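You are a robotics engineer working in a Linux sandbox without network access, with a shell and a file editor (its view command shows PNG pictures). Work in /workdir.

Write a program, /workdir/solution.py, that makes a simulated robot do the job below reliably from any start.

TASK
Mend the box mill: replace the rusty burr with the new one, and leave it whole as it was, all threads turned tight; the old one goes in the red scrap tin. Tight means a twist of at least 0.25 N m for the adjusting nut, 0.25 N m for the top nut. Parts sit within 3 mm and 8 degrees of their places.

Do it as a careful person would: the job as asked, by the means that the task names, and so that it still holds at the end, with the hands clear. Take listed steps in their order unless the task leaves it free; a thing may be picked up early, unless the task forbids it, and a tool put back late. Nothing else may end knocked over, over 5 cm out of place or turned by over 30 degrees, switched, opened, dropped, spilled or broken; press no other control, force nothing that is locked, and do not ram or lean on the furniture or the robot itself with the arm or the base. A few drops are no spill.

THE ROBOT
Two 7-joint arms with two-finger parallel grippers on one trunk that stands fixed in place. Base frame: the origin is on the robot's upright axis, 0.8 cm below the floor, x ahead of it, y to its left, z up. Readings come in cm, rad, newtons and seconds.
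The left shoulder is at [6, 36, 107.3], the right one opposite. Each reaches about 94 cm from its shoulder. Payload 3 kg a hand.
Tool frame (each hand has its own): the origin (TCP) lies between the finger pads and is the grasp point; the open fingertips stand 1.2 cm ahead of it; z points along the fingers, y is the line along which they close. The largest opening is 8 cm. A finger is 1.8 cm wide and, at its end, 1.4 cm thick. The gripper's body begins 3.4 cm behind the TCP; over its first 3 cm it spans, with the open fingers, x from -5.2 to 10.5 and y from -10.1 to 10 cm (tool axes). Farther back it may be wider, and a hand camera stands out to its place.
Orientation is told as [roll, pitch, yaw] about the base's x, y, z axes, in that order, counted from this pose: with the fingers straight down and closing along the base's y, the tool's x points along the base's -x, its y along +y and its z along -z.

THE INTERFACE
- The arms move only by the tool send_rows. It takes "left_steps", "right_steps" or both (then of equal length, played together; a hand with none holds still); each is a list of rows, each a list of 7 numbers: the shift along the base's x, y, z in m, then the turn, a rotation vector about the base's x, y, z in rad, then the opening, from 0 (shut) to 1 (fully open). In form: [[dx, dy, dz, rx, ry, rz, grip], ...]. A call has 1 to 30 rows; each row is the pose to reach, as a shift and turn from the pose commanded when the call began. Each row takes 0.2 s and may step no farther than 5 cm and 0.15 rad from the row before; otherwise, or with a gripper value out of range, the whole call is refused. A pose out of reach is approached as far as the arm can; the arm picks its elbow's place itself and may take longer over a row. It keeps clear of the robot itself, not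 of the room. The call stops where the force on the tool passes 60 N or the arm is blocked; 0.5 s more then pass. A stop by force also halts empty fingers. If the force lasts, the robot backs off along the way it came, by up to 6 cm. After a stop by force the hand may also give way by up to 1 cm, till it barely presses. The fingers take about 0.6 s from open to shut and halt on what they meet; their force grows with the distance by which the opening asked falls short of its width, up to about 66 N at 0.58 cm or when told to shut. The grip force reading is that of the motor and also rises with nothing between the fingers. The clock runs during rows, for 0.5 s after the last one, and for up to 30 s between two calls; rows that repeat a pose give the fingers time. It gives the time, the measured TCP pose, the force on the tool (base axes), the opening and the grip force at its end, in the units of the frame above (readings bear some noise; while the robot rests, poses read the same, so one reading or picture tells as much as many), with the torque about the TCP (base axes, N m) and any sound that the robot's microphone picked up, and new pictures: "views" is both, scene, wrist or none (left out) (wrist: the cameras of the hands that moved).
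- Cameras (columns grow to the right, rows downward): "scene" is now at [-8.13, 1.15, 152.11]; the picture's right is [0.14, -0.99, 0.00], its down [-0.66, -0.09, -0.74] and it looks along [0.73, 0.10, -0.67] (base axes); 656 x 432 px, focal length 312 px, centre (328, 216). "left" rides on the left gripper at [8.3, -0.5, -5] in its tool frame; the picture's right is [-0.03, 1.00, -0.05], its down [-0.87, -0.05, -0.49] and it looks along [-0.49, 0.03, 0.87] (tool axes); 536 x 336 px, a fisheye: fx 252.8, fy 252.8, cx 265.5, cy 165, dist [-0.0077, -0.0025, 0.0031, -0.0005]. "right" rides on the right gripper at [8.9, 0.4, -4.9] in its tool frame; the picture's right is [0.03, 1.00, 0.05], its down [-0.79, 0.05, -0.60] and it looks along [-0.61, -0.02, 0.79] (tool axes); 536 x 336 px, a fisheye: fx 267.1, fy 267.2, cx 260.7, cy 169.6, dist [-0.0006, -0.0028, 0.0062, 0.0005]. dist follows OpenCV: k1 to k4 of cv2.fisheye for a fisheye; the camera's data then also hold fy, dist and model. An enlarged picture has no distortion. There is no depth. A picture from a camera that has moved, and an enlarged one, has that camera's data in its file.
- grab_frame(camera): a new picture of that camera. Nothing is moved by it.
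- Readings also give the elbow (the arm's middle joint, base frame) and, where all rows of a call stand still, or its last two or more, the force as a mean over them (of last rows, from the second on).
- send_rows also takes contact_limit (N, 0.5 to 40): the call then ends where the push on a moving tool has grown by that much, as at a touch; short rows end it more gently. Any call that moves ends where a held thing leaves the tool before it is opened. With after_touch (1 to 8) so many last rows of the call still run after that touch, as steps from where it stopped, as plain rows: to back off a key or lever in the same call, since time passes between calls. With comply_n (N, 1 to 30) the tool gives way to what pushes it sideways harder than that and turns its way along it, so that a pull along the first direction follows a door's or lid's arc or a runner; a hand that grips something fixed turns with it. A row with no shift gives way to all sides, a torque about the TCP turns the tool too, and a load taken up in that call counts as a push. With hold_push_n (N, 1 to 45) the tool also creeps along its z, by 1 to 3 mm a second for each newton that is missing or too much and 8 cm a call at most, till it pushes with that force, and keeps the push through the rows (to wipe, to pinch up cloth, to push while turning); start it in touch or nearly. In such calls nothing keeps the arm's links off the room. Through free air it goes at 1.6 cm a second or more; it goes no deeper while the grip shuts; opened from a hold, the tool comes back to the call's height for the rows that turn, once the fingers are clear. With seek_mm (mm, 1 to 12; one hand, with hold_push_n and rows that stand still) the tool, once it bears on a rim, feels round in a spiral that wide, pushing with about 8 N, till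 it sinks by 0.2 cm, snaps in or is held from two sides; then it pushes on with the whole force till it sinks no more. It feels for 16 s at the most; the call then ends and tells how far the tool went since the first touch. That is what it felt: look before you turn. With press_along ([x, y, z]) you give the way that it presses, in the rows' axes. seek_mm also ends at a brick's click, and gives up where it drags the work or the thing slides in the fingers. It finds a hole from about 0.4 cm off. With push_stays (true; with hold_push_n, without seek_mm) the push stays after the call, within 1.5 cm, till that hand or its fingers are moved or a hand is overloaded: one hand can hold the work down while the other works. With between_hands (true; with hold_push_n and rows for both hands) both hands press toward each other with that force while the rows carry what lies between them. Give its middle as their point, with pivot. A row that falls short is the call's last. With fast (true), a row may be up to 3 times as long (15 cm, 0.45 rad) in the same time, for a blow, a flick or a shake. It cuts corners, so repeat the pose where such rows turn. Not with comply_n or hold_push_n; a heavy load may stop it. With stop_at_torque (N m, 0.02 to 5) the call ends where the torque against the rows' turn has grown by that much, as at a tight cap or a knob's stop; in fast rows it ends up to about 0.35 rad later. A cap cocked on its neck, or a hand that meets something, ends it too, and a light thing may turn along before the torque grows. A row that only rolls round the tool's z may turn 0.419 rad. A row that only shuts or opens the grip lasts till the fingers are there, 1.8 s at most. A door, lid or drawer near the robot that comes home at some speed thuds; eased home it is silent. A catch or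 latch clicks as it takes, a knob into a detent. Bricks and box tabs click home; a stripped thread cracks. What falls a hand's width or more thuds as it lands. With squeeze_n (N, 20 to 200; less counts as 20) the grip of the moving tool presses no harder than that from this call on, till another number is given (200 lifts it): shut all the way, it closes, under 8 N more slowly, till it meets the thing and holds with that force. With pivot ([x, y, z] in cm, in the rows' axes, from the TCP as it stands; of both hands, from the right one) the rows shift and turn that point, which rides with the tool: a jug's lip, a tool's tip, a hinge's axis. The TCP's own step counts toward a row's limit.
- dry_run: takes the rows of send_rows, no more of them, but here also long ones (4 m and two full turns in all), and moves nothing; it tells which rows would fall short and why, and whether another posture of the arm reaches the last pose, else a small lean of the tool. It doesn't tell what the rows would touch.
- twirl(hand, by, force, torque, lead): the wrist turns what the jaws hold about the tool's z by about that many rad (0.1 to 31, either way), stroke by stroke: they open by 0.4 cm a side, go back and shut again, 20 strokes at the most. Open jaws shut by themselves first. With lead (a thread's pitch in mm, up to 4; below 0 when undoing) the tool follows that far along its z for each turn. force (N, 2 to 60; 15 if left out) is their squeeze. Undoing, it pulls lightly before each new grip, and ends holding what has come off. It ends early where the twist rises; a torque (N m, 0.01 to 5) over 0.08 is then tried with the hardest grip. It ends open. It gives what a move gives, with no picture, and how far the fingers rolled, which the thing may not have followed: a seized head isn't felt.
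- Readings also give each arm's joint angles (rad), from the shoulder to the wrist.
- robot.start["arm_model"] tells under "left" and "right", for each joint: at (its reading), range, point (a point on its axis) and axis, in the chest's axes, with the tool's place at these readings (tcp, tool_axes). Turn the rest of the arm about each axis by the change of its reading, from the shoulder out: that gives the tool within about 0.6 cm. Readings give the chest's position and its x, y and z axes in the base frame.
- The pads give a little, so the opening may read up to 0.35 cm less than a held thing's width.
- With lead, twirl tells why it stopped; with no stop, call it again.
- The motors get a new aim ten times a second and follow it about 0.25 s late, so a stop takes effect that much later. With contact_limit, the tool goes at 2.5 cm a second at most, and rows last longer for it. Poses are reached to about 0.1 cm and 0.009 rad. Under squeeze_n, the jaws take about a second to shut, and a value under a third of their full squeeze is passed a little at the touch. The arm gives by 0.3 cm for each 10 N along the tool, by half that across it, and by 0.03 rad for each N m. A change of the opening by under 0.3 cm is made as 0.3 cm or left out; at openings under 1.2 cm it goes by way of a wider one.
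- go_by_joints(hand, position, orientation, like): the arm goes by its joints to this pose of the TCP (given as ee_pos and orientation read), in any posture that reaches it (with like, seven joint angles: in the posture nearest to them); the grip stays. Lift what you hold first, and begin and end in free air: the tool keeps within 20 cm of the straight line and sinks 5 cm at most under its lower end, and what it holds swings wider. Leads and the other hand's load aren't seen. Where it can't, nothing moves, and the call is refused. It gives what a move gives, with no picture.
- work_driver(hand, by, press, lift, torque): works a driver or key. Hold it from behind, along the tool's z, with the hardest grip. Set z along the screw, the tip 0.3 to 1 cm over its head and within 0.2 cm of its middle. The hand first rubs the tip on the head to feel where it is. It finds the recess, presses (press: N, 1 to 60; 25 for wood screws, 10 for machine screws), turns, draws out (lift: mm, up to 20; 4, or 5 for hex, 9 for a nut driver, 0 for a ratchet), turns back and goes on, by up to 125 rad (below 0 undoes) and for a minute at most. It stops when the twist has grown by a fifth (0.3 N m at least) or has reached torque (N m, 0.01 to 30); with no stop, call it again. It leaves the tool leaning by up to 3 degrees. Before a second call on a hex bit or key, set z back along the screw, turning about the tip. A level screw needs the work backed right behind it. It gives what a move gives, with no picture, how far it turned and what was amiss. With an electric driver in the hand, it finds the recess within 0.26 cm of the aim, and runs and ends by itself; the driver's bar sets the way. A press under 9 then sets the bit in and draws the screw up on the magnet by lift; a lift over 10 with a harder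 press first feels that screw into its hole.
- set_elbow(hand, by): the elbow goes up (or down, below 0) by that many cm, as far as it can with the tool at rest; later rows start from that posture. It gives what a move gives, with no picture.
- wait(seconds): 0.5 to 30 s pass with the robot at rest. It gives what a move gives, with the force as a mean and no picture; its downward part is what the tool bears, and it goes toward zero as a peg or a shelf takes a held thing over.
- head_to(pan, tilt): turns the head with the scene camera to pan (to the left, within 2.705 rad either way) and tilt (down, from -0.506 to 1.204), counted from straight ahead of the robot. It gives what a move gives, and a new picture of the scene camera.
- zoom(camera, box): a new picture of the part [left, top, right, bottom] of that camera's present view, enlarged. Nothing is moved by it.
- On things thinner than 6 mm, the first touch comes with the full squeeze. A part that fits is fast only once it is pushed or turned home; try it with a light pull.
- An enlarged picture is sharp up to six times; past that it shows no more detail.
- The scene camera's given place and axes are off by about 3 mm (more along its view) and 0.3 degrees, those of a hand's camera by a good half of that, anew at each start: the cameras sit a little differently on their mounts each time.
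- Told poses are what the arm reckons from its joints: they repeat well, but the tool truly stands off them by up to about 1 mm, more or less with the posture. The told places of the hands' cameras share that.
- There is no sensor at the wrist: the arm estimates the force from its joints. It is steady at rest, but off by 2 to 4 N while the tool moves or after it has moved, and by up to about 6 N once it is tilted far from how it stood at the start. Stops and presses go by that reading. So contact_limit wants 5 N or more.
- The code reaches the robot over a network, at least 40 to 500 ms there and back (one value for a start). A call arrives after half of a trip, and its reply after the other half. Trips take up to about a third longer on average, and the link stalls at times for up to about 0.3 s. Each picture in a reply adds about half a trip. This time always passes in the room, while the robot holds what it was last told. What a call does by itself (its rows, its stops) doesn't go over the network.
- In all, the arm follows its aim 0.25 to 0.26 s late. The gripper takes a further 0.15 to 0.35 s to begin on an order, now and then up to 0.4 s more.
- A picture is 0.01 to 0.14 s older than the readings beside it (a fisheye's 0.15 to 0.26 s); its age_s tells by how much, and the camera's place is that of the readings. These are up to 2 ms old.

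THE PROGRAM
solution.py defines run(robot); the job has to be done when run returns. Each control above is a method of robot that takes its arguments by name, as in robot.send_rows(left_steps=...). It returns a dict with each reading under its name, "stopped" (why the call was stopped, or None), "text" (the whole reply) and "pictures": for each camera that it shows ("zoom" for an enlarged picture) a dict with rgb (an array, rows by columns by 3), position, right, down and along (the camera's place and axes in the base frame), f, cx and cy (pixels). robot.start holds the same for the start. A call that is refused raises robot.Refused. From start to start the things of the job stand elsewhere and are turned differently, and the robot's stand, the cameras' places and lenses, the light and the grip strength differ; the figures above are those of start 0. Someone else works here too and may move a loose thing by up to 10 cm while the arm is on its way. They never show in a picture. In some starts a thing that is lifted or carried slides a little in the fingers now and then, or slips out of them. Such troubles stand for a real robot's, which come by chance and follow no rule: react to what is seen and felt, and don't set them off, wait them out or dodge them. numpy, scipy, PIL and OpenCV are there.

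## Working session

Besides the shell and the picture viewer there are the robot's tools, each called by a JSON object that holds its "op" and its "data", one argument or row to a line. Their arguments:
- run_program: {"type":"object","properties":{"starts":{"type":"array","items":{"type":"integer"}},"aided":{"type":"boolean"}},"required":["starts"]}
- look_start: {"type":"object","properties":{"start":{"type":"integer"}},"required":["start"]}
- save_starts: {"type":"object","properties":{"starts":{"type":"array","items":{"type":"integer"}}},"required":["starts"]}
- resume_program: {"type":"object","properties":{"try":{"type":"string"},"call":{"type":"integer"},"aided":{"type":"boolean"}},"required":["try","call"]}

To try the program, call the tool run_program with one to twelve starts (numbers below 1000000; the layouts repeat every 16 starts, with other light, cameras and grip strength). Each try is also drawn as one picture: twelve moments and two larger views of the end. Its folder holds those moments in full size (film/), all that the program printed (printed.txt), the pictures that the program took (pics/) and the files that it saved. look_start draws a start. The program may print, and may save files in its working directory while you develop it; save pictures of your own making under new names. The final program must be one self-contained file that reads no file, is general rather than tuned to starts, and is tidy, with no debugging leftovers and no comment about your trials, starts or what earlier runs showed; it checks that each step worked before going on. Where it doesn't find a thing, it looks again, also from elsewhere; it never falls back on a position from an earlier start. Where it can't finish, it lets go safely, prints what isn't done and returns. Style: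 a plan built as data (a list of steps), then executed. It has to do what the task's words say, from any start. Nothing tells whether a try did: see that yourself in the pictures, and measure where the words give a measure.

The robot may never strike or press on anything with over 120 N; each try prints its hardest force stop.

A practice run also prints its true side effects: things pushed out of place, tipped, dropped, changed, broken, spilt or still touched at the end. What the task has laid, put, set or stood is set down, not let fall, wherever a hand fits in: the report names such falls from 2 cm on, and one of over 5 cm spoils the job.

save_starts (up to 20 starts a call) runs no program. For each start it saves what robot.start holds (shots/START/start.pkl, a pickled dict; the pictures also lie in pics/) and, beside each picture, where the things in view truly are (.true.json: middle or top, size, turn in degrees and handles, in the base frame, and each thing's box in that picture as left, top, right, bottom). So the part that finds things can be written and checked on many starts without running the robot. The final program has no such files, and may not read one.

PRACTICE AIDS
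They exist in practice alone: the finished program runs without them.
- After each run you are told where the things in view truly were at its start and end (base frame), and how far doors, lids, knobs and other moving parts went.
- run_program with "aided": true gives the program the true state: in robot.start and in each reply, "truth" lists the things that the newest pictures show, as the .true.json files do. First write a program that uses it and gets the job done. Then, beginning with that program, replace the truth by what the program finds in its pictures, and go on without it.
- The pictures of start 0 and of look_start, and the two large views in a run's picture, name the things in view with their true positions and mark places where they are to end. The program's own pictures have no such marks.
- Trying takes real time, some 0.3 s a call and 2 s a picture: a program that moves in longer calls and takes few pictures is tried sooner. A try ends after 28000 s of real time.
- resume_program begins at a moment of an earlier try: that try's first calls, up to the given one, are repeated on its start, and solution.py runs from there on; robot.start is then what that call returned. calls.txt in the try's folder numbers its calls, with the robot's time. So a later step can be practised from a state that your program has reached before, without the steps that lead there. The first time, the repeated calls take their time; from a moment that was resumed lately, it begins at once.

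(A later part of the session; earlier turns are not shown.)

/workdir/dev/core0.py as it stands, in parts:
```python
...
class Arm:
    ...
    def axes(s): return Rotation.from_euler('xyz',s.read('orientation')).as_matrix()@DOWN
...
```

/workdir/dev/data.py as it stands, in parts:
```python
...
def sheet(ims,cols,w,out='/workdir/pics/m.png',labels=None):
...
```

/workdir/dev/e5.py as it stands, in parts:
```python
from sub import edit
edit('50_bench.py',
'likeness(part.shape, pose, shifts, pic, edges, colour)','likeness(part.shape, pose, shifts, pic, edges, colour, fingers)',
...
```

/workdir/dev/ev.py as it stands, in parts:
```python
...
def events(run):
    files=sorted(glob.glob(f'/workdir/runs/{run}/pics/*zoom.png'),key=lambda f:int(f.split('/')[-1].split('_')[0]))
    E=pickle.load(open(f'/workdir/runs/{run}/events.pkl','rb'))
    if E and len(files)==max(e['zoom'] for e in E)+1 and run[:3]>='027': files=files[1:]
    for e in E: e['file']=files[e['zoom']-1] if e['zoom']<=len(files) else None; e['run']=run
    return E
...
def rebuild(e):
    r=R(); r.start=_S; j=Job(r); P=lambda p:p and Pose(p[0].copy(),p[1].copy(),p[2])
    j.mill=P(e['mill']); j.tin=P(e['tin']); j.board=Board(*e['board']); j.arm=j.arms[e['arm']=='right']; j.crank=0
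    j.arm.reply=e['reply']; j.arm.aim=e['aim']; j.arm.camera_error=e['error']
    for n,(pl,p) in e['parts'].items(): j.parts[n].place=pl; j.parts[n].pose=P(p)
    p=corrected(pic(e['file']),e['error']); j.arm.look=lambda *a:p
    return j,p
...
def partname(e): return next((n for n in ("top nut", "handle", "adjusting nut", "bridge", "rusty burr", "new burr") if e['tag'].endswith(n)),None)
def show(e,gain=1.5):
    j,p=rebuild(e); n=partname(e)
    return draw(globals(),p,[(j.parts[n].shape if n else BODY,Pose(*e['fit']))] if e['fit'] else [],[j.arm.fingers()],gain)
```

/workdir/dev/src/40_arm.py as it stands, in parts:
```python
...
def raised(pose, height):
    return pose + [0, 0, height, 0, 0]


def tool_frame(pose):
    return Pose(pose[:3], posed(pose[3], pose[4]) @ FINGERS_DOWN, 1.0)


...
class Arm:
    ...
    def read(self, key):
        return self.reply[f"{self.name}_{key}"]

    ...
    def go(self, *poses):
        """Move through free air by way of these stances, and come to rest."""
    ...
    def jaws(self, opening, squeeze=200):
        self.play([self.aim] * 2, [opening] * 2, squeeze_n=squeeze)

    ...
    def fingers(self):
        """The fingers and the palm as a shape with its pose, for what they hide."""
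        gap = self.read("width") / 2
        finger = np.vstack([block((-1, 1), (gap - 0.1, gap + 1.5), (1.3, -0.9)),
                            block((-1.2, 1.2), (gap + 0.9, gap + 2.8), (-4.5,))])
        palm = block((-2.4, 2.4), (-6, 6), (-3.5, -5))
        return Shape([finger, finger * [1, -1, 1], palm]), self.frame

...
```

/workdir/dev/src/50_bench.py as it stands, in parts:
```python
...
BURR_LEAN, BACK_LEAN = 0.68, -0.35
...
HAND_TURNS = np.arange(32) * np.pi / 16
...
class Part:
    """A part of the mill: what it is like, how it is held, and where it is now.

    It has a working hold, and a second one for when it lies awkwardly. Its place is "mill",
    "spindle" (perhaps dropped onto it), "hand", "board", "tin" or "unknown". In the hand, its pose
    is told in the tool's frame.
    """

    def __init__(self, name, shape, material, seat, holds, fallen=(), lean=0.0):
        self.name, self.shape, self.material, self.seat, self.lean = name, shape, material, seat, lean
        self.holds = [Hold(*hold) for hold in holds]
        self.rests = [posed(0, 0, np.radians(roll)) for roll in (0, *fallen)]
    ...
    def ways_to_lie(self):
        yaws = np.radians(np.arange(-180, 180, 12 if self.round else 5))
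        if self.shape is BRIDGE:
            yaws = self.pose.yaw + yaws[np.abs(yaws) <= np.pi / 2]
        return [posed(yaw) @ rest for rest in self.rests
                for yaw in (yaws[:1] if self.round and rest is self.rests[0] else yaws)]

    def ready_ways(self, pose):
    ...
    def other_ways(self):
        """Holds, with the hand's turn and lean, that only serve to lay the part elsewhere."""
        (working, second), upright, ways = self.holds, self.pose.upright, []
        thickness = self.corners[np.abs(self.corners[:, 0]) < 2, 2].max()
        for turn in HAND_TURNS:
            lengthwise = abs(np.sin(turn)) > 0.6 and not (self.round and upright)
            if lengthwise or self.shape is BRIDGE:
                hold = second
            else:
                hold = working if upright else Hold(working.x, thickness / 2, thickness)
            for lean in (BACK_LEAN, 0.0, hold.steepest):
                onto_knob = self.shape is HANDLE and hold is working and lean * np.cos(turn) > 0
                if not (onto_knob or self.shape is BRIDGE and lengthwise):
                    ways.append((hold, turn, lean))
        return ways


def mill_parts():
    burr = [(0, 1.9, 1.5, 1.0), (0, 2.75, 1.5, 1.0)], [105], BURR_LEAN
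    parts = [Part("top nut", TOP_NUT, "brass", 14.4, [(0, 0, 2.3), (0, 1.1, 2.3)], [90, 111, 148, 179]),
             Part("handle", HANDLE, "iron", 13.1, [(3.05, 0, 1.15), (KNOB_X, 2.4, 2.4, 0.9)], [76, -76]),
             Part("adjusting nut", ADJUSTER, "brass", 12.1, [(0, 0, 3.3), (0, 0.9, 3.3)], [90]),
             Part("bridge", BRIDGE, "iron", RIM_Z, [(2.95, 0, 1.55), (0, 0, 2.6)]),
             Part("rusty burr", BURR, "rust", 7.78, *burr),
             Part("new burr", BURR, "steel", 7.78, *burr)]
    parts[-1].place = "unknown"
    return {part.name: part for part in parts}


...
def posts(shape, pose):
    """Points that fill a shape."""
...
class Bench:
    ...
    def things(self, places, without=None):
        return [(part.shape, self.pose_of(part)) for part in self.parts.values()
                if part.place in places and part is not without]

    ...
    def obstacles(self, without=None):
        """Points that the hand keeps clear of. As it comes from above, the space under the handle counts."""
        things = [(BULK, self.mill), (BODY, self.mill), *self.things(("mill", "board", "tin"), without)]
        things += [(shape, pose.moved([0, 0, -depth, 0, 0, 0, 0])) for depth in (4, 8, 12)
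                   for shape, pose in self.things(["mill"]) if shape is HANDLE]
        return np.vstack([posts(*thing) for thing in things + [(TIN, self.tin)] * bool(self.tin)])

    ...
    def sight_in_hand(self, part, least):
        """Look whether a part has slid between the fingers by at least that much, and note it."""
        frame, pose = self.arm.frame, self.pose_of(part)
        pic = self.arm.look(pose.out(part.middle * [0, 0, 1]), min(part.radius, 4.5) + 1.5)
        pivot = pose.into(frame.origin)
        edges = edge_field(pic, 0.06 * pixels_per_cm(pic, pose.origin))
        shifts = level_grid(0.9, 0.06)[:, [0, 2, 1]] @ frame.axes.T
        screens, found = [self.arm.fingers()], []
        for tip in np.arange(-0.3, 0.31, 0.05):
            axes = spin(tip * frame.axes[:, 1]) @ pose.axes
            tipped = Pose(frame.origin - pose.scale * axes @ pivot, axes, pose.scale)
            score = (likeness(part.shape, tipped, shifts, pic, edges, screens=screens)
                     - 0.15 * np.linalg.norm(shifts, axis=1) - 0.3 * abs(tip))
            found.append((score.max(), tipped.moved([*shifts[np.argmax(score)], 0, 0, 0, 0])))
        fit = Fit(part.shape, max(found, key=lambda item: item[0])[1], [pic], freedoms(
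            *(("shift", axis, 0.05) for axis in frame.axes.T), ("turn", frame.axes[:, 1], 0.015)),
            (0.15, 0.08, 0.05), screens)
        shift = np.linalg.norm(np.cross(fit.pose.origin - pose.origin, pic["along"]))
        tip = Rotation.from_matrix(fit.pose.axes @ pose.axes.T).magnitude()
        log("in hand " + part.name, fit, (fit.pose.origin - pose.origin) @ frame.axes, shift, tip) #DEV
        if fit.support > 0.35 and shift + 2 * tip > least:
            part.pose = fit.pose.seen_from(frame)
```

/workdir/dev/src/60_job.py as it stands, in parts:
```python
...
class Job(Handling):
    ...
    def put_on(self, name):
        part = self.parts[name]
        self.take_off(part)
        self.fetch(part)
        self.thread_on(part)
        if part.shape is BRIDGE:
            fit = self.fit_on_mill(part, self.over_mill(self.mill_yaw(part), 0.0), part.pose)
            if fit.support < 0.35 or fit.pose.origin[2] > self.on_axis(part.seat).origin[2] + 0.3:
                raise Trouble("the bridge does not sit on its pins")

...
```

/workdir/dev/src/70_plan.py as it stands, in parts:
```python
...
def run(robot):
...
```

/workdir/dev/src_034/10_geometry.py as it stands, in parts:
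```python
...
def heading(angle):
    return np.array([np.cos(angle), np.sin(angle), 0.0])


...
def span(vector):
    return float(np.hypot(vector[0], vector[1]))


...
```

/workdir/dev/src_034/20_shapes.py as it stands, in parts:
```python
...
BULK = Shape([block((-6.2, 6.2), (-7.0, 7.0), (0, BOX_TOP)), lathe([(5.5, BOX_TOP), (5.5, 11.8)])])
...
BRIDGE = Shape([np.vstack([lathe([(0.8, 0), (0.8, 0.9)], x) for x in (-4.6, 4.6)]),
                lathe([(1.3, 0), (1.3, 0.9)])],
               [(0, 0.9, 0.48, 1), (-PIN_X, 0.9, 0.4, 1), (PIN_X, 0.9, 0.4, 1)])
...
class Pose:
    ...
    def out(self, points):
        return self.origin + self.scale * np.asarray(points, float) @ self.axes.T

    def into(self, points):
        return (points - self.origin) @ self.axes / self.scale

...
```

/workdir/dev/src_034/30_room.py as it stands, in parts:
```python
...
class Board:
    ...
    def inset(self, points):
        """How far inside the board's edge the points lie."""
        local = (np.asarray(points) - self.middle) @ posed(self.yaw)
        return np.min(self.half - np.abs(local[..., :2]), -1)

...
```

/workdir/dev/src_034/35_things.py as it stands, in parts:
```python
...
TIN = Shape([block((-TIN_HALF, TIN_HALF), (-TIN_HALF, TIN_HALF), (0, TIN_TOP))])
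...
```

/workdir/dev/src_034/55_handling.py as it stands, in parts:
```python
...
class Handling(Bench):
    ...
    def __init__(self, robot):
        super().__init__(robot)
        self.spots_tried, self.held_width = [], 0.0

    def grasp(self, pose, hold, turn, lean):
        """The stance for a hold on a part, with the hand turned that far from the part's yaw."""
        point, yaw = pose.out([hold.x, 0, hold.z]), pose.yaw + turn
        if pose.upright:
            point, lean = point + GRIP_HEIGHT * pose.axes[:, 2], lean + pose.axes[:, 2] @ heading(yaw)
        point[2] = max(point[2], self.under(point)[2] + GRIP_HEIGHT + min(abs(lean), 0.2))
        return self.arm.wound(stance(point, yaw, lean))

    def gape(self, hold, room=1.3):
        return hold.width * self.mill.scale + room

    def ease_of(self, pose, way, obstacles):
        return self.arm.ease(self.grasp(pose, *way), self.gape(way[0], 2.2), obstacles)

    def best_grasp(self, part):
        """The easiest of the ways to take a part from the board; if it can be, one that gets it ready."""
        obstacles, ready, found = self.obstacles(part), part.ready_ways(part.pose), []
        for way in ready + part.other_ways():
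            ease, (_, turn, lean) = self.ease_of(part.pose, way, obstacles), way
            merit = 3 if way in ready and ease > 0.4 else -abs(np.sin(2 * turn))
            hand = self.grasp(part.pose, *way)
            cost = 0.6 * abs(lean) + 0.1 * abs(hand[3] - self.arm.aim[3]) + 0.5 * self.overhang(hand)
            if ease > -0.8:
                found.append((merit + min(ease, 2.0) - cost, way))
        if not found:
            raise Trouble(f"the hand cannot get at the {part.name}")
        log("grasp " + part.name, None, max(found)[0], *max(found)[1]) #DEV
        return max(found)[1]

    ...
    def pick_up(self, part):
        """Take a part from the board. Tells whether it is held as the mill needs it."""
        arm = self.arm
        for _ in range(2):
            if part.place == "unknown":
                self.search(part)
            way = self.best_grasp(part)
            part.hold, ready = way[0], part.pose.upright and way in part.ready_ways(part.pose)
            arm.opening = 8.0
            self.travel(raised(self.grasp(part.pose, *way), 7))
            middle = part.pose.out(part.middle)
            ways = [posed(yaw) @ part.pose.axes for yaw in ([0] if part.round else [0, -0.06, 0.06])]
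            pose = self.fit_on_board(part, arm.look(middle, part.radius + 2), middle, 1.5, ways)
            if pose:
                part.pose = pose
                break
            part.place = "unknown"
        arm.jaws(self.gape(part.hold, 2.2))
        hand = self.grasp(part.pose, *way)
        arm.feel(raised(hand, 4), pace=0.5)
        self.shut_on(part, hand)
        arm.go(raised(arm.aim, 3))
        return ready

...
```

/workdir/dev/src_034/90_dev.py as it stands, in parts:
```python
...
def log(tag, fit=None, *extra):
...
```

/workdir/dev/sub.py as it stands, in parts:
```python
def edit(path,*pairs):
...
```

```bash
cd /workdir; sed -n '/== put on the bridge/,$p' runs/036_start161/log.txt | cut -c1-215 | sed 's/STOP stopped in row/STOP row/; s/(right hand).*//; s/ e\[.*\] {/ {/' | head -88
```

```text
[173 t477 z27] == put on the bridge | 
[173 t477 z27] grasp bridge | 3.37 [2.95 0.   1.55 0.72] 0.0 0.0
    174 t481.3 n12 p[76.85, -30.2, 99.04] d[-0.01 -0.04 -0.01] o[-0.002, 0.0, 2.248] F[0.3, 0.7, 2.3] Tz0.15 w7.97 q7 -2.012 {} 
    175 t487.2 n26 p[76.91, -30.13, 86.26] d[ 0.05  0.03 -0.01] o[-0.002, 0.002, 2.25] F[-0.7, 1.3, 2.4] Tz0.33 w7.97 q7 -1.974 {'contact_limit': 10} 
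[176 t487 z28] on board bridge sup 0.55 yaw 129.1 tilt 0.0 at [ 78.69 -32.48  77.85] | 1.0 [0.55 0.38 0.3 ]
    177 t489.3 n2 p[76.91, -30.13, 86.28] d[0.05 0.03 0.01] o[-0.002, 0.002, 2.25] F[-0.5, 1.4, 2.3] Tz0.32 w3.82 q7 -1.974 {'squeeze_n': 200} 
    178 t491.4 n7 p[76.78, -30.12, 83.29] d[0.01 0.   0.02] o[-0.002, 0.002, 2.25] F[0.5, 1.1, 3.4] Tz0.08 w3.82 q7 -1.963 {'contact_limit': 7} 
    179 t494.2 n10 p[76.82, -30.11, 79.25] d[ 0.05  0.01 -0.02] o[-0.002, 0.002, 2.25] F[-1.4, 1.7, 1.9] Tz0.22 w3.82 q7 -1.955 {'contact_limit': 7} 
    180 t495.7 n2 p[76.81, -30.11, 79.23] d[ 0.04  0.01 -0.04] o[-0.002, 0.002, 2.25] F[-1.3, 2.0, 2.3] Tz0.23 w1.58 q7 -1.955 {'squeeze_n': 200} 
    181 t496.9 n2 p[76.8, -30.1, 82.29] d[0.03 0.02 0.02] o[-0.002, 0.002, 2.25] F[-0.7, 0.2, 0.1] Tz0.07 w1.58 q7 -1.96 {} 
    182 t500.4 n14 p[70.27, -14.59, 99.03] d[-0.02 -0.01 -0.02] o[-0.002, 0.002, 1.37] F[-1.1, 0.4, 0.4] Tz0.24 w1.58 q7 -0.929 {} 
[183 t500 z29] mill sup 0.78 yaw -102.0 tilt 0.0 at [ 70.26 -14.52  77.85] | 0.9
    184 t504.0 n9 p[70.87, -11.51, 96.45] d[-0.    0.05 -0.04] o[-0.002, 0.004, 1.363] F[-0.9, -0.1, 1.2] Tz0.13 w1.58 q7 -0.869 {'contact_limit': 7} 
[185 t504 z30] in hand bridge sup 0.28 yaw 78.3 tilt 2.9 at [ 70.32 -14.19  95.58] | [-0.29 -0.   -0.5 ] 0.51 0.05
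    186 t505.7 n2 p[70.9, -11.5, 95.87] d[ 0.03  0.06 -0.02] o[-0.002, 0.004, 1.363] F[-0.4, 0.2, 1.4] Tz0.12 w1.58 q7 -0.867 {} 
    187 t508.3 n9 p[70.89, -11.53, 94.53] d[ 0.02  0.03 -0.06] o[-0.002, 0.004, 1.363] F[-0.9, 0.3, 1.4] Tz0.28 w1.58 q7 -0.864 {'contact_limit': 7} 
[187 t508 z30] entry bridge | 0.06
    188 t510.6 n8 p[70.92, -11.59, 91.77] d[ 0.05 -0.03  0.01] o[-0.002, 0.004, 1.363] F[-1.2, 0.3, -0.4] Tz0.19 w1.58 q7 -0.857 {'contact_limit': 9} 
    189 t512.6 n10 p[70.97, -11.55, 91.51] d[0.1  0.01 1.15] o[-0.002, 0.004, 1.363] F[-1.2, 1.3, 0.9] Tz0.09 w1.58 q7 -0.855 {'contact_limit': 7} STOP row 6 
[189 t513 z30] rest bridge | 0.76
    190 t516.0 n13 p[70.9, -11.55, 96.46] d[ 0.03  0.01 -0.03] o[0.0, 0.004, 1.363] F[0.8, 0.7, -1.3] Tz0.15 w1.58 q7 -0.871 {'contact_limit': 9} 
    191 t517.5 n4 p[70.3, -14.49, 99.03] d[ 0.04  0.03 -0.02] o[-0.002, 0.004, 1.361] F[0.3, 2.9, -0.1] Tz0.16 w1.58 q7 -0.922 {} 
[192 t518 z31] mill sup 0.73 yaw -102.3 tilt 0.0 at [ 70.23 -14.55  77.85] | 0.92
    193 t521.0 n8 p[70.88, -11.56, 96.48] d[ 0.02  0.03 -0.01] o[-0.002, 0.005, 1.355] F[0.1, -0.7, 0.7] Tz0.31 w1.58 q7 -0.864 {'contact_limit': 7} 
[194 t521 z32] in hand bridge sup 0.34 yaw 77.8 tilt 2.8 at [ 70.2  -14.69  95.88] | [ 0.18  0.01 -0.77] 0.24 0.05
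    195 t522.6 n2 p[70.92, -11.56, 95.87] d[ 0.06  0.03 -0.02] o[-0.002, 0.005, 1.353] F[0.0, 0.3, 2.0] Tz0.23 w1.58 q7 -0.862 {} 
    196 t525.2 n9 p[70.9, -11.59, 94.54] d[ 0.04  0.   -0.05] o[-0.002, 0.005, 1.353] F[0.3, 1.0, 0.9] Tz0.34 w1.58 q7 -0.857 {'contact_limit': 7} 
[196 t525 z32] entry bridge | 0.06
    197 t527.5 n8 p[70.89, -11.6, 91.74] d[ 0.03 -0.01 -0.02] o[-0.002, 0.005, 1.355] F[-0.6, 0.9, 0.5] Tz0.22 w1.58 q7 -0.85 {'contact_limit': 9} 
    198 t529.6 n10 p[70.95, -11.57, 91.5] d[0.09 0.02 1.14] o[-0.004, 0.0, 1.354] F[-0.6, 1.6, 0.8] Tz0.27 w1.58 q7 -0.85 {'contact_limit': 7} STOP row 7 
[198 t530 z32] rest bridge | 0.75
    199 t533.0 n13 p[70.89, -11.62, 96.45] d[ 0.03 -0.03 -0.04] o[-0.004, 0.002, 1.353] F[-0.8, 1.4, -0.9] Tz-0.02 w1.58 q7 -0.866 {'contact_limit': 9} 
    200 t534.5 n4 p[70.24, -14.55, 99.06] d[ 0.01 -0.    0.01] o[-0.002, 0.004, 1.352] F[-0.1, 1.5, 0.4] Tz0.33 w1.58 q7 -0.915 {} 
[201 t534 z33] mill sup 0.76 yaw -102.3 tilt 0.0 at [ 70.21 -14.56  77.85] | 0.93
    202 t538.0 n8 p[70.92, -11.6, 96.49] d[0.08 0.   0.  ] o[-0.002, 0.004, 1.354] F[-0.8, -1.0, 0.6] Tz0.05 w1.58 q7 -0.866 {'contact_limit': 7} 
[203 t538 z34] in hand bridge sup 0.28 yaw 77.8 tilt 2.9 at [ 70.38 -14.08  95.57] | [-0.48  0.01 -0.46] 0.65 0.05
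    204 t539.7 n2 p[70.89, -11.57, 95.9] d[0.05 0.03 0.01] o[-0.002, 0.004, 1.354] F[-1.2, 0.8, 1.7] Tz0.16 w1.58 q7 -0.864 {} 
    205 t542.2 n9 p[70.85, -11.58, 94.51] d[ 0.01  0.02 -0.08] o[-0.002, 0.004, 1.354] F[-0.6, -0.1, 2.1] Tz0.19 w1.58 q7 -0.86 {'contact_limit': 7} 
[205 t542 z34] entry bridge | 0.08
    206 t544.6 n8 p[70.86, -11.61, 91.76] d[ 0.02 -0.01  0.  ] o[-0.002, 0.004, 1.354] F[-0.4, 1.5, 0.9] Tz0.23 w1.58 q7 -0.852 {'contact_limit': 9} 
    207 t546.5 n10 p[70.98, -11.56, 91.52] d[0.14 0.04 1.16] o[-0.002, 0.004, 1.354] F[-1.0, 0.0, 2.6] Tz0.17 w1.58 q7 -0.852 {'contact_limit': 7} STOP row 6 
[207 t546 z34] rest bridge | 0.77
    208 t549.9 n13 p[70.9, -11.64, 96.45] d[ 0.06 -0.04 -0.04] o[-0.002, 0.004, 1.352] F[-1.0, 0.5, -1.8] Tz0.0 w1.58 q7 -0.867 {'contact_limit': 9} 
[208 t550 z34] TROUBLE the bridge does not go down the spindle / put on the bridge | 
    209 t551.8 n6 p[70.88, -11.64, 99.03] d[ 0.04 -0.04 -0.02] o[-0.002, 0.004, 1.352] F[-0.3, 1.2, -1.8] Tz0.09 w1.58 q7 -0.874 {'contact_limit': 10} 
[209 t552 z34] == put on the bridge | 
    210 t556.7 n14 p[76.77, -30.17, 84.16] d[ 0.03  0.03 -0.07] o[0.0, 0.004, 2.243] F[-0.9, 0.2, 0.9] Tz0.14 w1.58 q7 -1.969 {} 
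    211 t558.7 n6 p[76.8, -30.2, 81.21] d[ 0.06 -0.   -0.02] o[0.002, 0.004, 2.243] F[-0.5, -0.1, 2.0] Tz0.23 w1.58 q7 -1.962 {'contact_limit': 7} 
    212 t562.2 n15 p[76.91, -30.18, 79.21] d[0.17 0.02 0.98] o[0.0, 0.005, 2.243] F[0.1, -0.4, 1.5] Tz0.14 w1.58 q7 -1.957 {'contact_limit': 7} STOP row 14 
    213 t563.7 n5 p[76.85, -30.24, 79.23] d[ 0.11 -0.04  1.  ] o[0.0, 0.005, 2.243] F[0.3, 0.5, 1.2] Tz0.24 w1.58 q7 -1.957 {'contact_limit': 7} STOP row 4 
[213 t564 z34] set down bridge | 0.0
    214 t565.2 n2 p[76.75, -30.22, 79.22] d[ 0.01 -0.02 -0.01] o[0.0, 0.005, 2.243] F[1.0, 0.6, 1.0] Tz0.09 w2.88 q7 -1.957 {'squeeze_n': 200} 
    215 t567.6 n8 p[76.76, -30.13, 99.04] d[ 0.02  0.07 -0.01] o[0.0, 0.004, 2.243] F[1.0, 1.0, 1.3] Tz0.18 w2.88 q7 -2.012 {} 
    216 t571.1 n10 p[70.82, -31.84, 106.01] d[ 0.04  0.   -0.04] o[-0.002, 0.684, 3.047] F[1.2, 0.1, 1.2] Tz0.08 w7.99 q7 -2.443 {} 
[217 t571 z35] spots | [  0.86  74.96 -28.08] [  0.84  74.97 -28.07] [  0.85  74.97 -28.  ]
    218 t575.5 n5 p[66.95, -27.87, 99.03] d[-0.01 -0.   -0.02] o[-0.002, 0.679, 3.11] F[1.0, 0.8, 2.7] Tz0.14 w7.99 q7 -1.965 {} 
[219 t576 z36] on board bridge sup 0.53 yaw 128.9 tilt 0.0 at [ 74.94 -27.94  77.85] | 1.0 [0.53 0.34 0.39]
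[219 t576 z36] grasp bridge | -0.67 [0.   0.   2.6  0.72] 0.0 0.0
    220 t579.6 n11 p[74.96, -27.93, 98.98] d[ 0.02  0.01 -0.07] o[0.002, -0.002, 2.248] F[0.0, -1.0, 2.1] Tz0.19 w7.99 q7 -1.991 {} 
    221 t585.6 n26 p[74.99, -27.91, 86.25] d[ 0.05  0.03 -0.02] o[0.0, 0.0, 2.248] F[0.6, 0.0, 2.2] Tz0.23 w7.99 q7 -1.95 {'contact_limit': 10} 
[222 t586 z37] on board bridge sup 0.61 yaw 128.6 tilt 0.0 at [ 74.93 -27.9   77.85] | 1.0 [0.61 0.44 0.36]
    223 t587.6 n2 p[74.99, -27.93, 86.26] d[ 0.05  0.01 -0.01] o[0.0, 0.0, 2.248] F[0.6, 0.1, 2.2] Tz0.22 w4.9 q7 -1.95 {'squeeze_n': 200} 
    224 t590.0 n7 p[74.96, -27.94, 83.24] d[ 0.03 -0.04 -0.03] o[0.002, -0.002, 2.241] F[-1.3, 1.2, 2.6] Tz0.15 w4.9 q7 -1.934 {'contact_limit': 7} 
    225 t592.8 n10 p[74.99, -27.86, 80.06] d[0.06 0.04 0.79] o[0.002, -0.002, 2.241] F[-0.6, 0.0, 2.6] Tz0.26 w4.9 q7 -1.923 {'contact_limit': 7} STOP row 10 
    226 t594.0 n2 p[75.01, -27.87, 80.06] d[0.08 0.03 0.79] o[0.004, -0.002, 2.241] F[-0.6, -0.2, 2.2] Tz0.19 w4.9 q7 -1.923 {'contact_limit': 7} STOP row 2 
[226 t594 z37] TROUBLE the hand met something over the bridge / put on the bridge | 
    227 t600.8 n30 p[74.95, -27.86, 95.01] d[ 0.02  0.04 -0.04] o[0.0, -0.002, 2.239] F[-0.8, 0.8, 0.4] Tz-0.08 w4.9 q7 -1.97 {'contact_limit': 10} 
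    228 t603.1 n8 p[74.93, -27.91, 99.0] d[-0.   -0.01 -0.05] o[0.0, -0.002, 2.239] F[0.5, 0.6, 0.9] Tz0.04 w4.9 q7 -1.984 {'contact_limit': 10} 
[228 t603 z37] == put on the bridge | 
[228 t603 z37] grasp bridge | -0.6 [0.   0.   2.6  0.72] 0.0 0.0
    229 t605.2 n3 p[74.93, -27.91, 98.99] d[-0.   -0.01 -0.06] o[0.002, -0.002, 2.239] F[0.5, 0.7, 1.1] Tz0.04 w7.99 q7 -1.983 {} 
    230 t611.1 n26 p[74.96, -27.86, 86.25] d[ 0.03  0.04 -0.02] o[0.0, 0.0, 2.241] F[-0.3, 1.0, 2.6] Tz0.04 w7.99 q7 -1.941 {'contact_limit': 10} 
[231 t611 z38] on board bridge sup 0.62 yaw 128.5 tilt 0.0 at [ 74.94 -27.92  77.85] | 1.0 [0.62 0.38 0.41]
    232 t613.2 n2 p[74.97, -27.89, 86.26] d[ 0.04  0.01 -0.01] o[0.002, 0.0, 2.241] F[-0.3, 1.0, 2.5] Tz0.04 w4.9 q7 -1.941 {'squeeze_n': 200} 
    233 t615.3 n7 p[74.96, -27.92, 83.21] d[ 0.02 -0.   -0.06] o[0.002, -0.002, 2.241] F[-0.5, 0.3, 2.3] Tz0.15 w4.9 q7 -1.932 {'contact_limit': 7} 
    234 t618.1 n10 p[75.02, -27.9, 80.05] d[0.08 0.02 0.78] o[0.002, -0.002, 2.241] F[-0.2, 0.0, 2.9] Tz0.31 w4.9 q7 -1.923 {'contact_limit': 7} STOP row 10 
    235 t619.4 n2 p[75.02, -27.9, 80.05] d[0.08 0.02 0.78] o[0.002, -0.002, 2.241] F[-1.2, 0.5, 2.3] Tz0.27 w4.9 q7 -1.923 {'contact_limit': 7} STOP row 2 
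[235 t619 z38] TROUBLE the hand met something over the bridge / put on the bridge | 
    236 t626.1 n30 p[74.98, -27.93, 95.03] d[ 0.04 -0.01 -0.02] o[0.0, 0.0, 2.239] F[-0.4, 0.5, 0.3] Tz-0.01 w4.9 q7 -1.97 {'contact_limit': 10} 
    237 t628.5 n8 p[74.97, -27.89, 99.04] d[ 0.03  0.03 -0.01] o[0.002, -0.002, 2.241] F[-0.6, 0.0, 0.9] Tz0.14 w4.9 q7 -1.984 {'contact_limit': 10} 
[237 t628 z38] == put on the bridge | 
[237 t628 z38] grasp bridge | -0.58 [0.   0.   2.6  0.72] 0.0 0.0
    238 t630.3 n3 p[74.97, -27.9, 99.04] d[ 0.03  0.02 -0.01] o[0.002, 0.0, 2.239] F[-0.7, 0.0, 1.0] Tz0.14 w7.99 q7 -1.984 {} 
    239 t636.3 n26 p[74.97, -27.86, 86.3] d[0.03 0.06 0.03] o[0.0, 0.0, 2.241] F[0.2, -0.2, 3.9] Tz0.18 w7.99 q7 -1.941 {'contact_limit': 10} 
[240 t636 z39] on board bridge sup 0.62 yaw 128.6 tilt 0.0 at [ 74.94 -27.9   77.85] | 1.0 [0.62 0.39 0.54]
    241 t638.3 n2 p[74.97, -27.88, 86.29] d[0.03 0.04 0.02] o[0.0, 0.0, 2.241] F[0.1, -0.2, 3.9] Tz0.17 w4.9 q7 -1.941 {'squeeze_n': 200} 
    242 t640.5 n7 p[74.98, -27.89, 83.23] d[ 0.04  0.01 -0.04] o[0.002, 0.0, 2.241] F[-1.8, 0.9, 1.8] Tz0.12 w4.9 q7 -1.932 {'contact_limit': 7} 
    243 t643.2 n10 p[74.93, -27.86, 80.07] d[-0.01  0.04  0.8 ] o[0.002, -0.002, 2.241] F[0.1, 0.6, 2.9] Tz0.23 w4.9 q7 -1.922 {'contact_limit': 7} STOP row 10 
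```

```bash
cd /workdir/dev && sed -n 20,48p src/20_shapes.py; grep -v '^    ' ../runs/036_start161/log.txt | sed -n '/take off the bridge/,/put on the bridge/p' | cut -c1-150; python3 - <<'E'
from ev import *
E=events('036_start161')
L=[show(e) for e in E if e['fit'] and e['call'] in (176,183,185,194,219,222)]
sheet(L,3,440)
E
```

```text
def block(xs, ys, zs):
    return np.array([[x, y, z] for x in xs for y in ys for z in zs], float)


RIM_Z, RIM_OUTER, RIM_INNER = 11.2, 5.21, 4.09
BOX_HALF, BOX_TOP, SPINDLE_TOP = 5.65, 7.8, 15.6
PIN_X, KNOB_X = 4.55, 7.2

RIM = Shape([], [(0, RIM_Z, RIM_OUTER, 1), (0, RIM_Z, RIM_INNER, 1)])
SPINDLE = Shape([lathe([(0.39, RIM_Z), (0.39, SPINDLE_TOP - 0.1), (0.29, SPINDLE_TOP)])])
BODY = Shape([block((-BOX_HALF, BOX_HALF), (-BOX_HALF, BOX_HALF), (BOX_TOP - 0.4, BOX_TOP)),
              lathe([(3.0, 9.4), (RIM_OUTER, RIM_Z - 0.4), (RIM_OUTER, RIM_Z)]),
              *(lathe([(0.27, RIM_Z), (0.27, RIM_Z + 0.5), (0.18, RIM_Z + 0.6)], x)
                for x in (-PIN_X, PIN_X)), *SPINDLE.solids], RIM.circles)
BULK = Shape([block((-6.2, 6.2), (-7.0, 7.0), (0, BOX_TOP)), lathe([(5.5, BOX_TOP), (5.5, 11.8)])])
BURR = Shape([lathe([(1.71, 0), (0.95, 1.8)]), lathe([(0.8, 1.8), (0.8, 3.25)])],
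             [(0, 3.25, 0.46, 1), (0, 3.25, 0.8, 1), (0, 0, 0.46, -1), (0, 0, 1.68, -1)])
BRIDGE = Shape([np.vstack([lathe([(0.8, 0), (0.8, 0.9)], x) for x in (-4.6, 4.6)]),
                lathe([(1.3, 0), (1.3, 0.9)])],
               [(0, 0.9, 0.48, 1), (-PIN_X, 0.9, 0.4, 1), (PIN_X, 0.9, 0.4, 1)])
ADJUSTER = Shape([lathe([(1.655, 0), (1.655, 1.0)])], [(0, 1.0, 0.5, 1)])
HANDLE = Shape([lathe([(1.0, 0), (1.0, 1.3)]), block((0.8, KNOB_X), (-0.55, 0.55), (0.5, 1.05)),
                lathe([(0.7, 1.3), (1.25, 2.9), (1.15, 3.5), (0.6, 4.0)], KNOB_X)],
               [(0, 1.3, 0.46, 1)])
TOP_NUT = Shape([lathe([(1.15, 0), (1.15, 1.14), (1.07, 1.58), (0.94, 1.77), (0.55, 1.97), (0.1, 2.08)])],
                [(0, 0, 0.46, -1), (0, 0, 1.12, -1)])


class Pose:
[122 t353 z18] == take off the bridge | 
[124 t356 z19] mill sup 0.69 yaw -102.3 tilt 0.0 at [ 70.21 -14.53  77.85] | 0.93
[129 t369 z20] stands | 0.89
[133 t381 z20] set down bridge | -0.04
[135 t385 z20] == put the rusty burr in the scrap tin | 
[137 t389 z21] mill sup 0.81 yaw -101.7 tilt 0.0 at [ 70.28 -14.57  77.85] | 0.84
[142 t404 z22] stands | 0.87
[149 t425 z23] set down rusty burr | -0.02
[154 t439 z24] tin | [ 67.38 -36.86  77.85] [ 67.45 -36.82  78.24]
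[154 t439 z24] == put in the new burr | 
[154 t439 z24] grasp new burr | 3.41 [0.  1.9 1.5 1. ] 0.39 0.68
[157 t447 z25] on board new burr sup 0.82 yaw -180.0 tilt 0.0 at [ 63.38 -26.29  77.85] | 0.69 [0.82]
[164 t459 z26] mill sup 0.77 yaw -101.6 tilt 0.0 at [ 70.29 -14.58  77.85] | 0.84
[166 t461 z27] in hand new burr sup 0.86 yaw 168.1 tilt 0.0 at [ 70.22 -14.61  94.95] | [-0.11  0.06  0.06] 0.09 0.0
[168 t466 z27] entry new burr | 0.02
[171 t474 z27] rest new burr | 0.03
[173 t477 z27] == put on the bridge | 
```

View /workdir/pics/m.png

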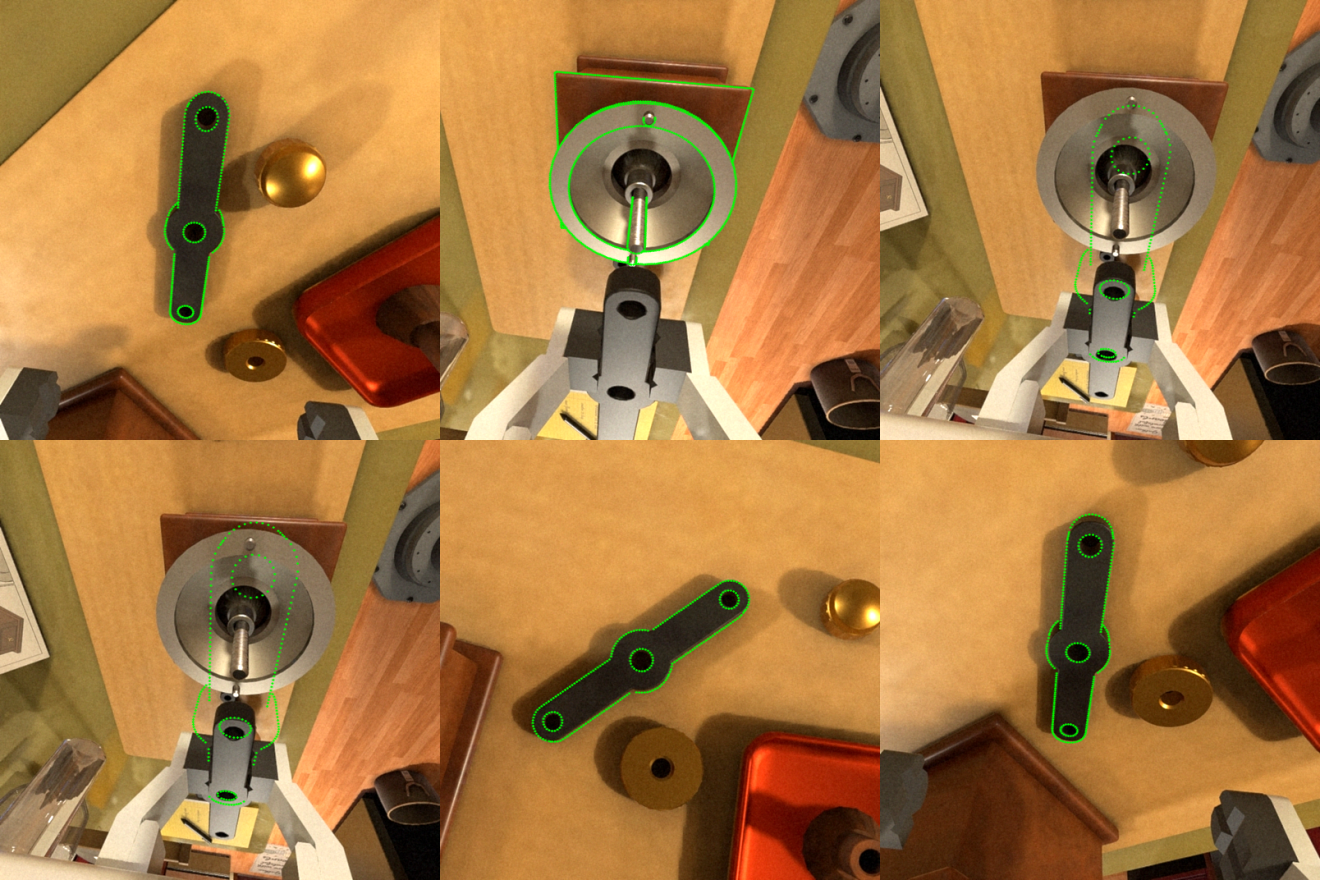

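```bash
cd /workdir/dev; python3 - <<'E'
import glob,pickle,re,numpy as np,collections
NAMES = {"handle": "box mill handle", "bridge": "mill bridge"}
n=0
for f in sorted(glob.glob('/workdir/runs/0[123]*/events.pkl')):
    if f.split('/')[-2][:3] not in ('015','016','026','033','034'): continue
    E=pickle.load(open(f,'rb')); n+=1
    for a,b in zip(E,E[1:]):
        for nm in list(a['parts'])+['red scrap tin','wooden box mill']:
            k=NAMES.get(nm,nm); ta,tb=a['truth'].get(k),b['truth'].get(k)
            if not(ta and tb): continue
            if nm in a['parts'] and not(a['parts'][nm][0]==b['parts'][nm][0]=='board'): continue
            d=np.subtract(tb['centre'],ta['centre'])
            if np.hypot(*d[:2])>1:
                m=b['mill']; loc=(np.array(tb['centre'])-m[0])@m[1]
                print(f.split('/')[-2],nm,d.round(1)[:2],'dyaw',tb['yaw']-ta['yaw'],'rel mill',loc[:2].round(1),b['tag'][:40])
print(n)
S=collections.defaultdict(list)
for f in glob.glob('/workdir/runs/03[346]*/log.txt')+glob.glob('/workdir/runs/026*/log.txt'):
    for m in re.finditer(r'in hand (.*?) sup (\S+)',open(f).read()): S[m[1]].append(float(m[2]))
for k,v in S.items(): print(k,len(v),sorted(v)[:9])
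E
grep -h -A4 "TROUBLE" ../runs/036_start167/log.txt | cut -c1-150 | head -3; grep -c "spots" ../runs/036*/log.txt | cut -d/ -f3- | tr '\n' ' '
```

```text
016_start10 bridge [-24.3  -8.5] dyaw 72.0 rel mill [  8.6 -35.8] set down rusty burr
016_start3 wooden box mill [-4.1 -1.4] dyaw 1.0 rel mill [-0.1 -0.4] mill
026_start3 wooden box mill [-3.6 -1.5] dyaw 0.0 rel mill [-0.  -0.3] mill
033_start20 top nut [-5.6  4.2] dyaw 4.0 rel mill [-22.    3.2] on board top nut
033_start20 top nut [-1.6  1.2] dyaw 0.0 rel mill [-23.3   1.8] TROUBLE the fingers did not close on the
034_start106 bridge [-1.4 -7.8] dyaw 0.0 rel mill [ 21.1 -15.6] TROUBLE the fingers did not close on the
034_start108 top nut [ 7.7 -1.2] dyaw -13.0 rel mill [15.5  4.5] on board top nut
034_start108 top nut [ 1.5 -0.3] dyaw 3.0 rel mill [15.4  6. ] TROUBLE the fingers did not close on the
034_start99 wooden box mill [-3.6 -1.6] dyaw -14.0 rel mill [-0.1 -0.4] mill
34
new burr 36 [0.44, 0.52, 0.54, 0.54, 0.57, 0.66, 0.66, 0.66, 0.7]
bridge 38 [0.28, 0.28, 0.34, 0.45, 0.46, 0.49, 0.55, 0.56, 0.59]
adjusting nut 37 [0.61, 0.72, 0.78, 0.78, 0.79, 0.81, 0.82, 0.83, 0.85]
handle 34 [0.36, 0.41, 0.43, 0.43, 0.44, 0.45, 0.46, 0.46, 0.48]
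top nut 34 [0.53, 0.64, 0.67, 0.72, 0.73, 0.75, 0.8, 0.8, 0.81]
[171 t470 z26] TROUBLE the fingers did not close on the new burr / put in the new burr | 
    172 t471.6 n2 p[57.64, 9.03, 80.07] d[-0.07 -0.06 -0.  ] o[0.005, 0.674, 3.14] F[0.0, -0.6, -2.4] Tz-0.04 w1.3 q7 -0.782 e[ 28  28 130] {'squeeze_
    173 t478.4 n30 p[57.69, 9.01, 94.98] d[-0.02 -0.08  0.01] o[0.005, 0.674, 3.14] F[-0.7, 0.7, -3.3] Tz-0.45 w1.3 q7 -1.391 e[ 19  31 137] {'contact
036_start161/log.txt:2 036_start162/log.txt:4 036_start163/log.txt:2 036_start164/log.txt:1 036_start166/log.txt:1 036_start167/log.txt:2 036_start168/log.txt:1 036_start170/log.txt:1 036_start171/log.txt:2 036_start172/log.txt:1 036_start173/log.txt:1 036_start174/log.txt:1 
```

```bash
cd /workdir/dev && nproc && cat > t_crowd.py <<'E'
from ev import *
from multiprocessing import Pool
log=lambda *a:None
def true_gap(hand,opening,O):
    local=tool_frame(hand).into(O); g=opening/2; gaps=[]
    for low,high in [((-.9,-g-1.4,-1),(.9,g+1.4,1.2)),((-1.1,-g-2.2,-3.4),(1.1,g+2.2,-1)),((-3.1,-10.1,-11),(3.1,10.1,-3.4)),((-5.2,-4.2,-14),(10.5,4.2,-3.4))]:
        o=np.maximum(low-local,local-high); gaps.append((np.linalg.norm(o.clip(0),axis=1)+o.max(1).clip(max=0)).min())
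    return min(gaps),int(np.argmin(gaps))
def one(run):
    rng=np.random.default_rng(int(run.split('start')[1])); seen=set(); out=[]
    for e in events(run):
        if not e['tag'].startswith('grasp') or e['tag'] in seen: continue
        seen.add(e['tag']); j,_=rebuild(e); p=j.parts[partname(e)]; O=j.obstacles(p); home=p.pose.origin.copy()
        low=np.vstack([posts(*t) for t in [(BULK,j.mill),(TIN,j.tin),*j.things(('board',),p)]]); T=cKDTree(low[:,:2]); k=0
        while k<8:
            p.pose.origin=home+rng.uniform(5,10)*heading(rng.uniform(0,6.28)); P=posts(p.shape,p.pose)
            if T.query(P[:,:2])[0].min()<1.0 or j.board.inset(P).min()<0: continue
            k+=1
            try:
                w=j.best_grasp(p); w,room=w if len(w)==2 else (w,2.2)
                g,which=true_gap(j.grasp(p.pose,*w),j.gape(w[0],room),O)
            except Trouble: g,which=-9,9
            out.append((p.name,g,which,run,cKDTree(posts(BULK,j.mill)[:,:2]).query(P[:,:2])[0].min(),span(p.pose.origin-j.arm.shoulder)))
    return out
runs=[f.split('/')[-1] for f in sorted(glob.glob('/workdir/runs/03[46]_*'))]
R_=sum(Pool(4).map(one,runs),[])
for n in dict.fromkeys(r[0] for r in R_):
    X=[r for r in R_ if r[0]==n]; B=[r for r in X if r[1]<0]
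    print(n,len(X),'none',sum(r[1]==-9 for r in X),'finger',sum(r[2]<2 for r in B),'body',sum(r[2] in (2,3) for r in B),[(round(float(r[4]),1),int(r[5]),round(float(r[1]),1)) for r in B if r[2]>1][:14])
E
time OMP_NUM_THREADS=1 python3 t_crowd.py
```

```text
2
new burr 192 none 0 finger 0 body 6 [(1.1, 65, -0.3), (1.4, 63, -0.2), (1.3, 64, -0.1), (1.7, 64, -0.0), (2.3, 70, -0.3), (1.1, 68, -0.4)]
bridge 192 none 8 finger 4 body 11 [(2.2, 49, -9.0), (2.9, 53, -0.5), (4.1, 85, -9.0), (4.3, 85, -9.0), (4.5, 81, -0.3), (1.4, 66, -0.1), (1.8, 74, -0.6), (1.5, 73, -0.1), (1.6, 66, -0.1), (5.1, 73, -0.2), (4.5, 72, -0.1), (2.6, 71, -0.0), (9.2, 84, -9.0), (1.8, 58, -0.4)]
adjusting nut 184 none 0 finger 3 body 14 [(2.4, 62, -0.3), (2.6, 64, -0.3), (3.6, 64, -0.3), (1.9, 59, -0.2), (2.2, 67, -0.1), (2.0, 63, -0.0), (1.4, 60, -0.5), (1.6, 65, -0.0), (2.1, 65, -0.1), (2.3, 73, -0.0), (2.0, 72, -0.1), (26.2, 79, -0.3), (1.1, 61, -0.5), (2.5, 69, -0.5)]
handle 184 none 1 finger 0 body 5 [(5.2, 83, -0.2), (9.6, 81, -0.1), (4.9, 87, -9.0), (5.7, 81, -0.3), (6.0, 83, -0.4), (5.5, 84, -0.5)]
top nut 184 none 5 finger 0 body 23 [(6.8, 66, -0.2), (1.4, 64, -9.0), (1.9, 43, -0.0), (1.8, 55, -0.6), (2.1, 46, -0.3), (4.3, 71, -0.0), (2.5, 74, -9.0), (3.9, 72, -0.5), (2.5, 75, -0.3), (1.2, 72, -0.3), (1.1, 73, -0.4), (1.5, 67, -0.5), (2.3, 75, -0.4), (2.5, 67, -0.2)]
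real	2m50.569s
user	5m31.596s
sys	0m2.990s
```

```bash
cd /workdir/dev && cp -r src src_036 && python3 - <<'E'
from sub import edit
edit('50_bench.py',
'''        (working, second), upright, ways = self.holds, self.pose.upright, []
''', '''        if self.shape is BRIDGE:
            return [(hold, turn, lean) for hold in self.holds[1:] for lean in (BACK_LEAN, 0.0, hold.steepest)
                    for turn in HAND_TURNS if abs(np.sin(turn)) < (0.1 if hold.x else 0.6)]
        (working, second), upright, ways = self.holds, self.pose.upright, []
''',
'''            lengthwise = abs(np.sin(turn)) > 0.6 and not (self.round and upright)
            if lengthwise or self.shape is BRIDGE:
''', '''            if abs(np.sin(turn)) > 0.6 and not (self.round and upright):
''',
'''                if not (onto_knob or self.shape is BRIDGE and lengthwise):''', '''                if not onto_knob:''',
'''It has a working hold, and a second one for when it lies awkwardly.''', '''It has a working hold, and others for when it lies awkwardly.''',
'''[(2.95, 0, 1.55), (0, 0, 2.6)]),''', '''[(2.95, 0, 1.55), (0, 0, 2.6), *ends]),''',
'''    parts = [Part("top nut"''', '''    ends = [(x, 0, 1.55, 0.6) for x in (-4.2, 4.2)]
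    parts = [Part("top nut"''',
'''        screens, found = [self.arm.fingers()], []
''', '''        if part.shape is BRIDGE:
            shifts = np.vstack([shifts, np.outer(pivot[0] + np.arange(-6, 6, 0.06), pose.axes[:, 0])])
        screens, found = [self.arm.fingers()], []
''',
'''- 0.15 * np.linalg.norm(shifts, axis=1) - 0.3 * abs(tip))''', '''- 0.15 * np.linalg.norm(shifts, axis=1).clip(max=1.3) - 0.3 * abs(tip))''')
edit('55_handling.py',
'self.spots_tried, self.held_width = [], 0.0', 'self.spots_tried, self.ways_tried, self.held_width = [], [], 0.0',
'self.gape(way[0], 2.2), obstacles)', 'self.gape(way[0], 0.7), obstacles)',
'''            merit = 3 if way in ready and ease > 0.4 else -abs(np.sin(2 * turn))
''', '''            askew = 0 if part.round and part.pose.upright else abs(np.sin(2 * turn))
            merit = 3 * (way in ready and ease > 0.4) - askew - self.ways_tried.count(way)
''',
'merit + min(ease, 2.0) - cost', 'merit + min(4 * ease, ease, 2.5) - cost',
'''            way = self.best_grasp(part)
''', '''            way = self.best_grasp(part)
            self.ways_tried.append(way)
''',
'''        arm.jaws(self.gape(part.hold, 2.2))
''', '''        room = np.clip(2 * self.ease_of(part.pose, way, self.obstacles(part)), 0.7, 2.2)
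        arm.jaws(self.gape(part.hold, room))
''',
'''        arm.go(raised(arm.aim, 3))
        return ready''', '''        self.ways_tried.clear()
        arm.go(raised(arm.aim, 3))
        return ready''')
E
grep -n "def likeness" -A22 src/20_shapes.py; sed -i 's/w=j.best_grasp(p); w,room=.*/w=j.best_grasp(p); room=np.clip(2*j.ease_of(p.pose,w,O),.7,2.2)/' t_crowd.py; time OMP_NUM_THREADS=1 python3 t_crowd.py
```

```text
225:def likeness(shape, pose, shifts, pic, edges, colour=None, screens=()):
226-    """How well a picture shows the shape at each shift from a pose, by edges and by colour."""
227-    points, tangents = outline(shape, pose, pic, screens)
228-    if len(points) < 20:
229-        return np.zeros(len(shifts))
230-    some = np.linspace(0, len(points) - 1, 70 if len(shifts) > 1 else 500).astype(int)
231-    spots = pose.out(points[some])
232-    along = project(pic, pose.out(points[some] + 0.01 * tangents[some])) - project(pic, spots)
233-    doubled = 2 * np.arctan2(along[:, 0], -along[:, 1])
234-    pixels = project(pic, spots + shifts[:, None])
235-    agreement = np.sum(sample(edges, pixels) * np.c_[np.cos(doubled), np.sin(doubled)], -1)
236-    score = np.mean(agreement * in_picture(pic, pixels), 1)
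237-    if colour is not None:
238-        score *= sample(colour, project(pic, pose.out(shape.core) + shifts[:, None])).mean(1)
239-    return score
240-
241-
242-def level_grid(reach, step):
243-    x, y = np.meshgrid(*[np.arange(-round(reach / step), round(reach / step) + 1) * step] * 2)
244-    return np.c_[x.ravel(), y.ravel(), np.zeros(x.size)]
245-
246-
247-def find_rim(pic, middle, scales, reach, screens=()):
new burr 192 none 0 finger 0 body 3 [(1.1, 65, -0.1), (1.4, 63, -0.0), (1.1, 68, -0.3)]
bridge 192 none 8 finger 0 body 10 [(2.2, 49, -9.0), (2.9, 53, -0.1), (4.1, 85, -9.0), (4.3, 85, -9.0), (4.5, 81, -0.3), (3.5, 65, -0.0), (1.8, 74, -0.6), (3.4, 75, -0.6), (1.5, 73, -0.1), (9.2, 84, -9.0), (3.2, 51, -0.0), (1.8, 58, -0.4), (1.5, 60, -0.2), (3.2, 59, -0.1)]
adjusting nut 184 none 0 finger 2 body 11 [(2.4, 62, -0.3), (2.6, 64, -0.3), (3.6, 64, -0.1), (2.0, 63, -0.0), (1.4, 60, -0.3), (1.6, 65, -0.0), (2.1, 65, -0.1), (2.3, 73, -0.0), (2.0, 72, -0.1), (1.1, 61, -0.0), (2.5, 69, -0.4)]
handle 184 none 1 finger 0 body 2 [(4.9, 87, -9.0), (6.0, 83, -0.4), (5.5, 84, -0.5)]
top nut 184 none 5 finger 0 body 17 [(1.4, 64, -9.0), (1.9, 43, -0.0), (2.1, 46, -0.3), (4.3, 71, -0.0), (2.5, 74, -9.0), (3.9, 72, -0.5), (2.5, 75, -0.3), (1.2, 72, -0.2), (1.1, 73, -0.1), (1.5, 67, -0.5), (2.3, 75, -0.4), (1.4, 67, -9.0), (1.3, 61, -0.3), (3.3, 67, -0.5)]
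real	2m56.964s
user	5m45.344s
sys	0m2.709s
```

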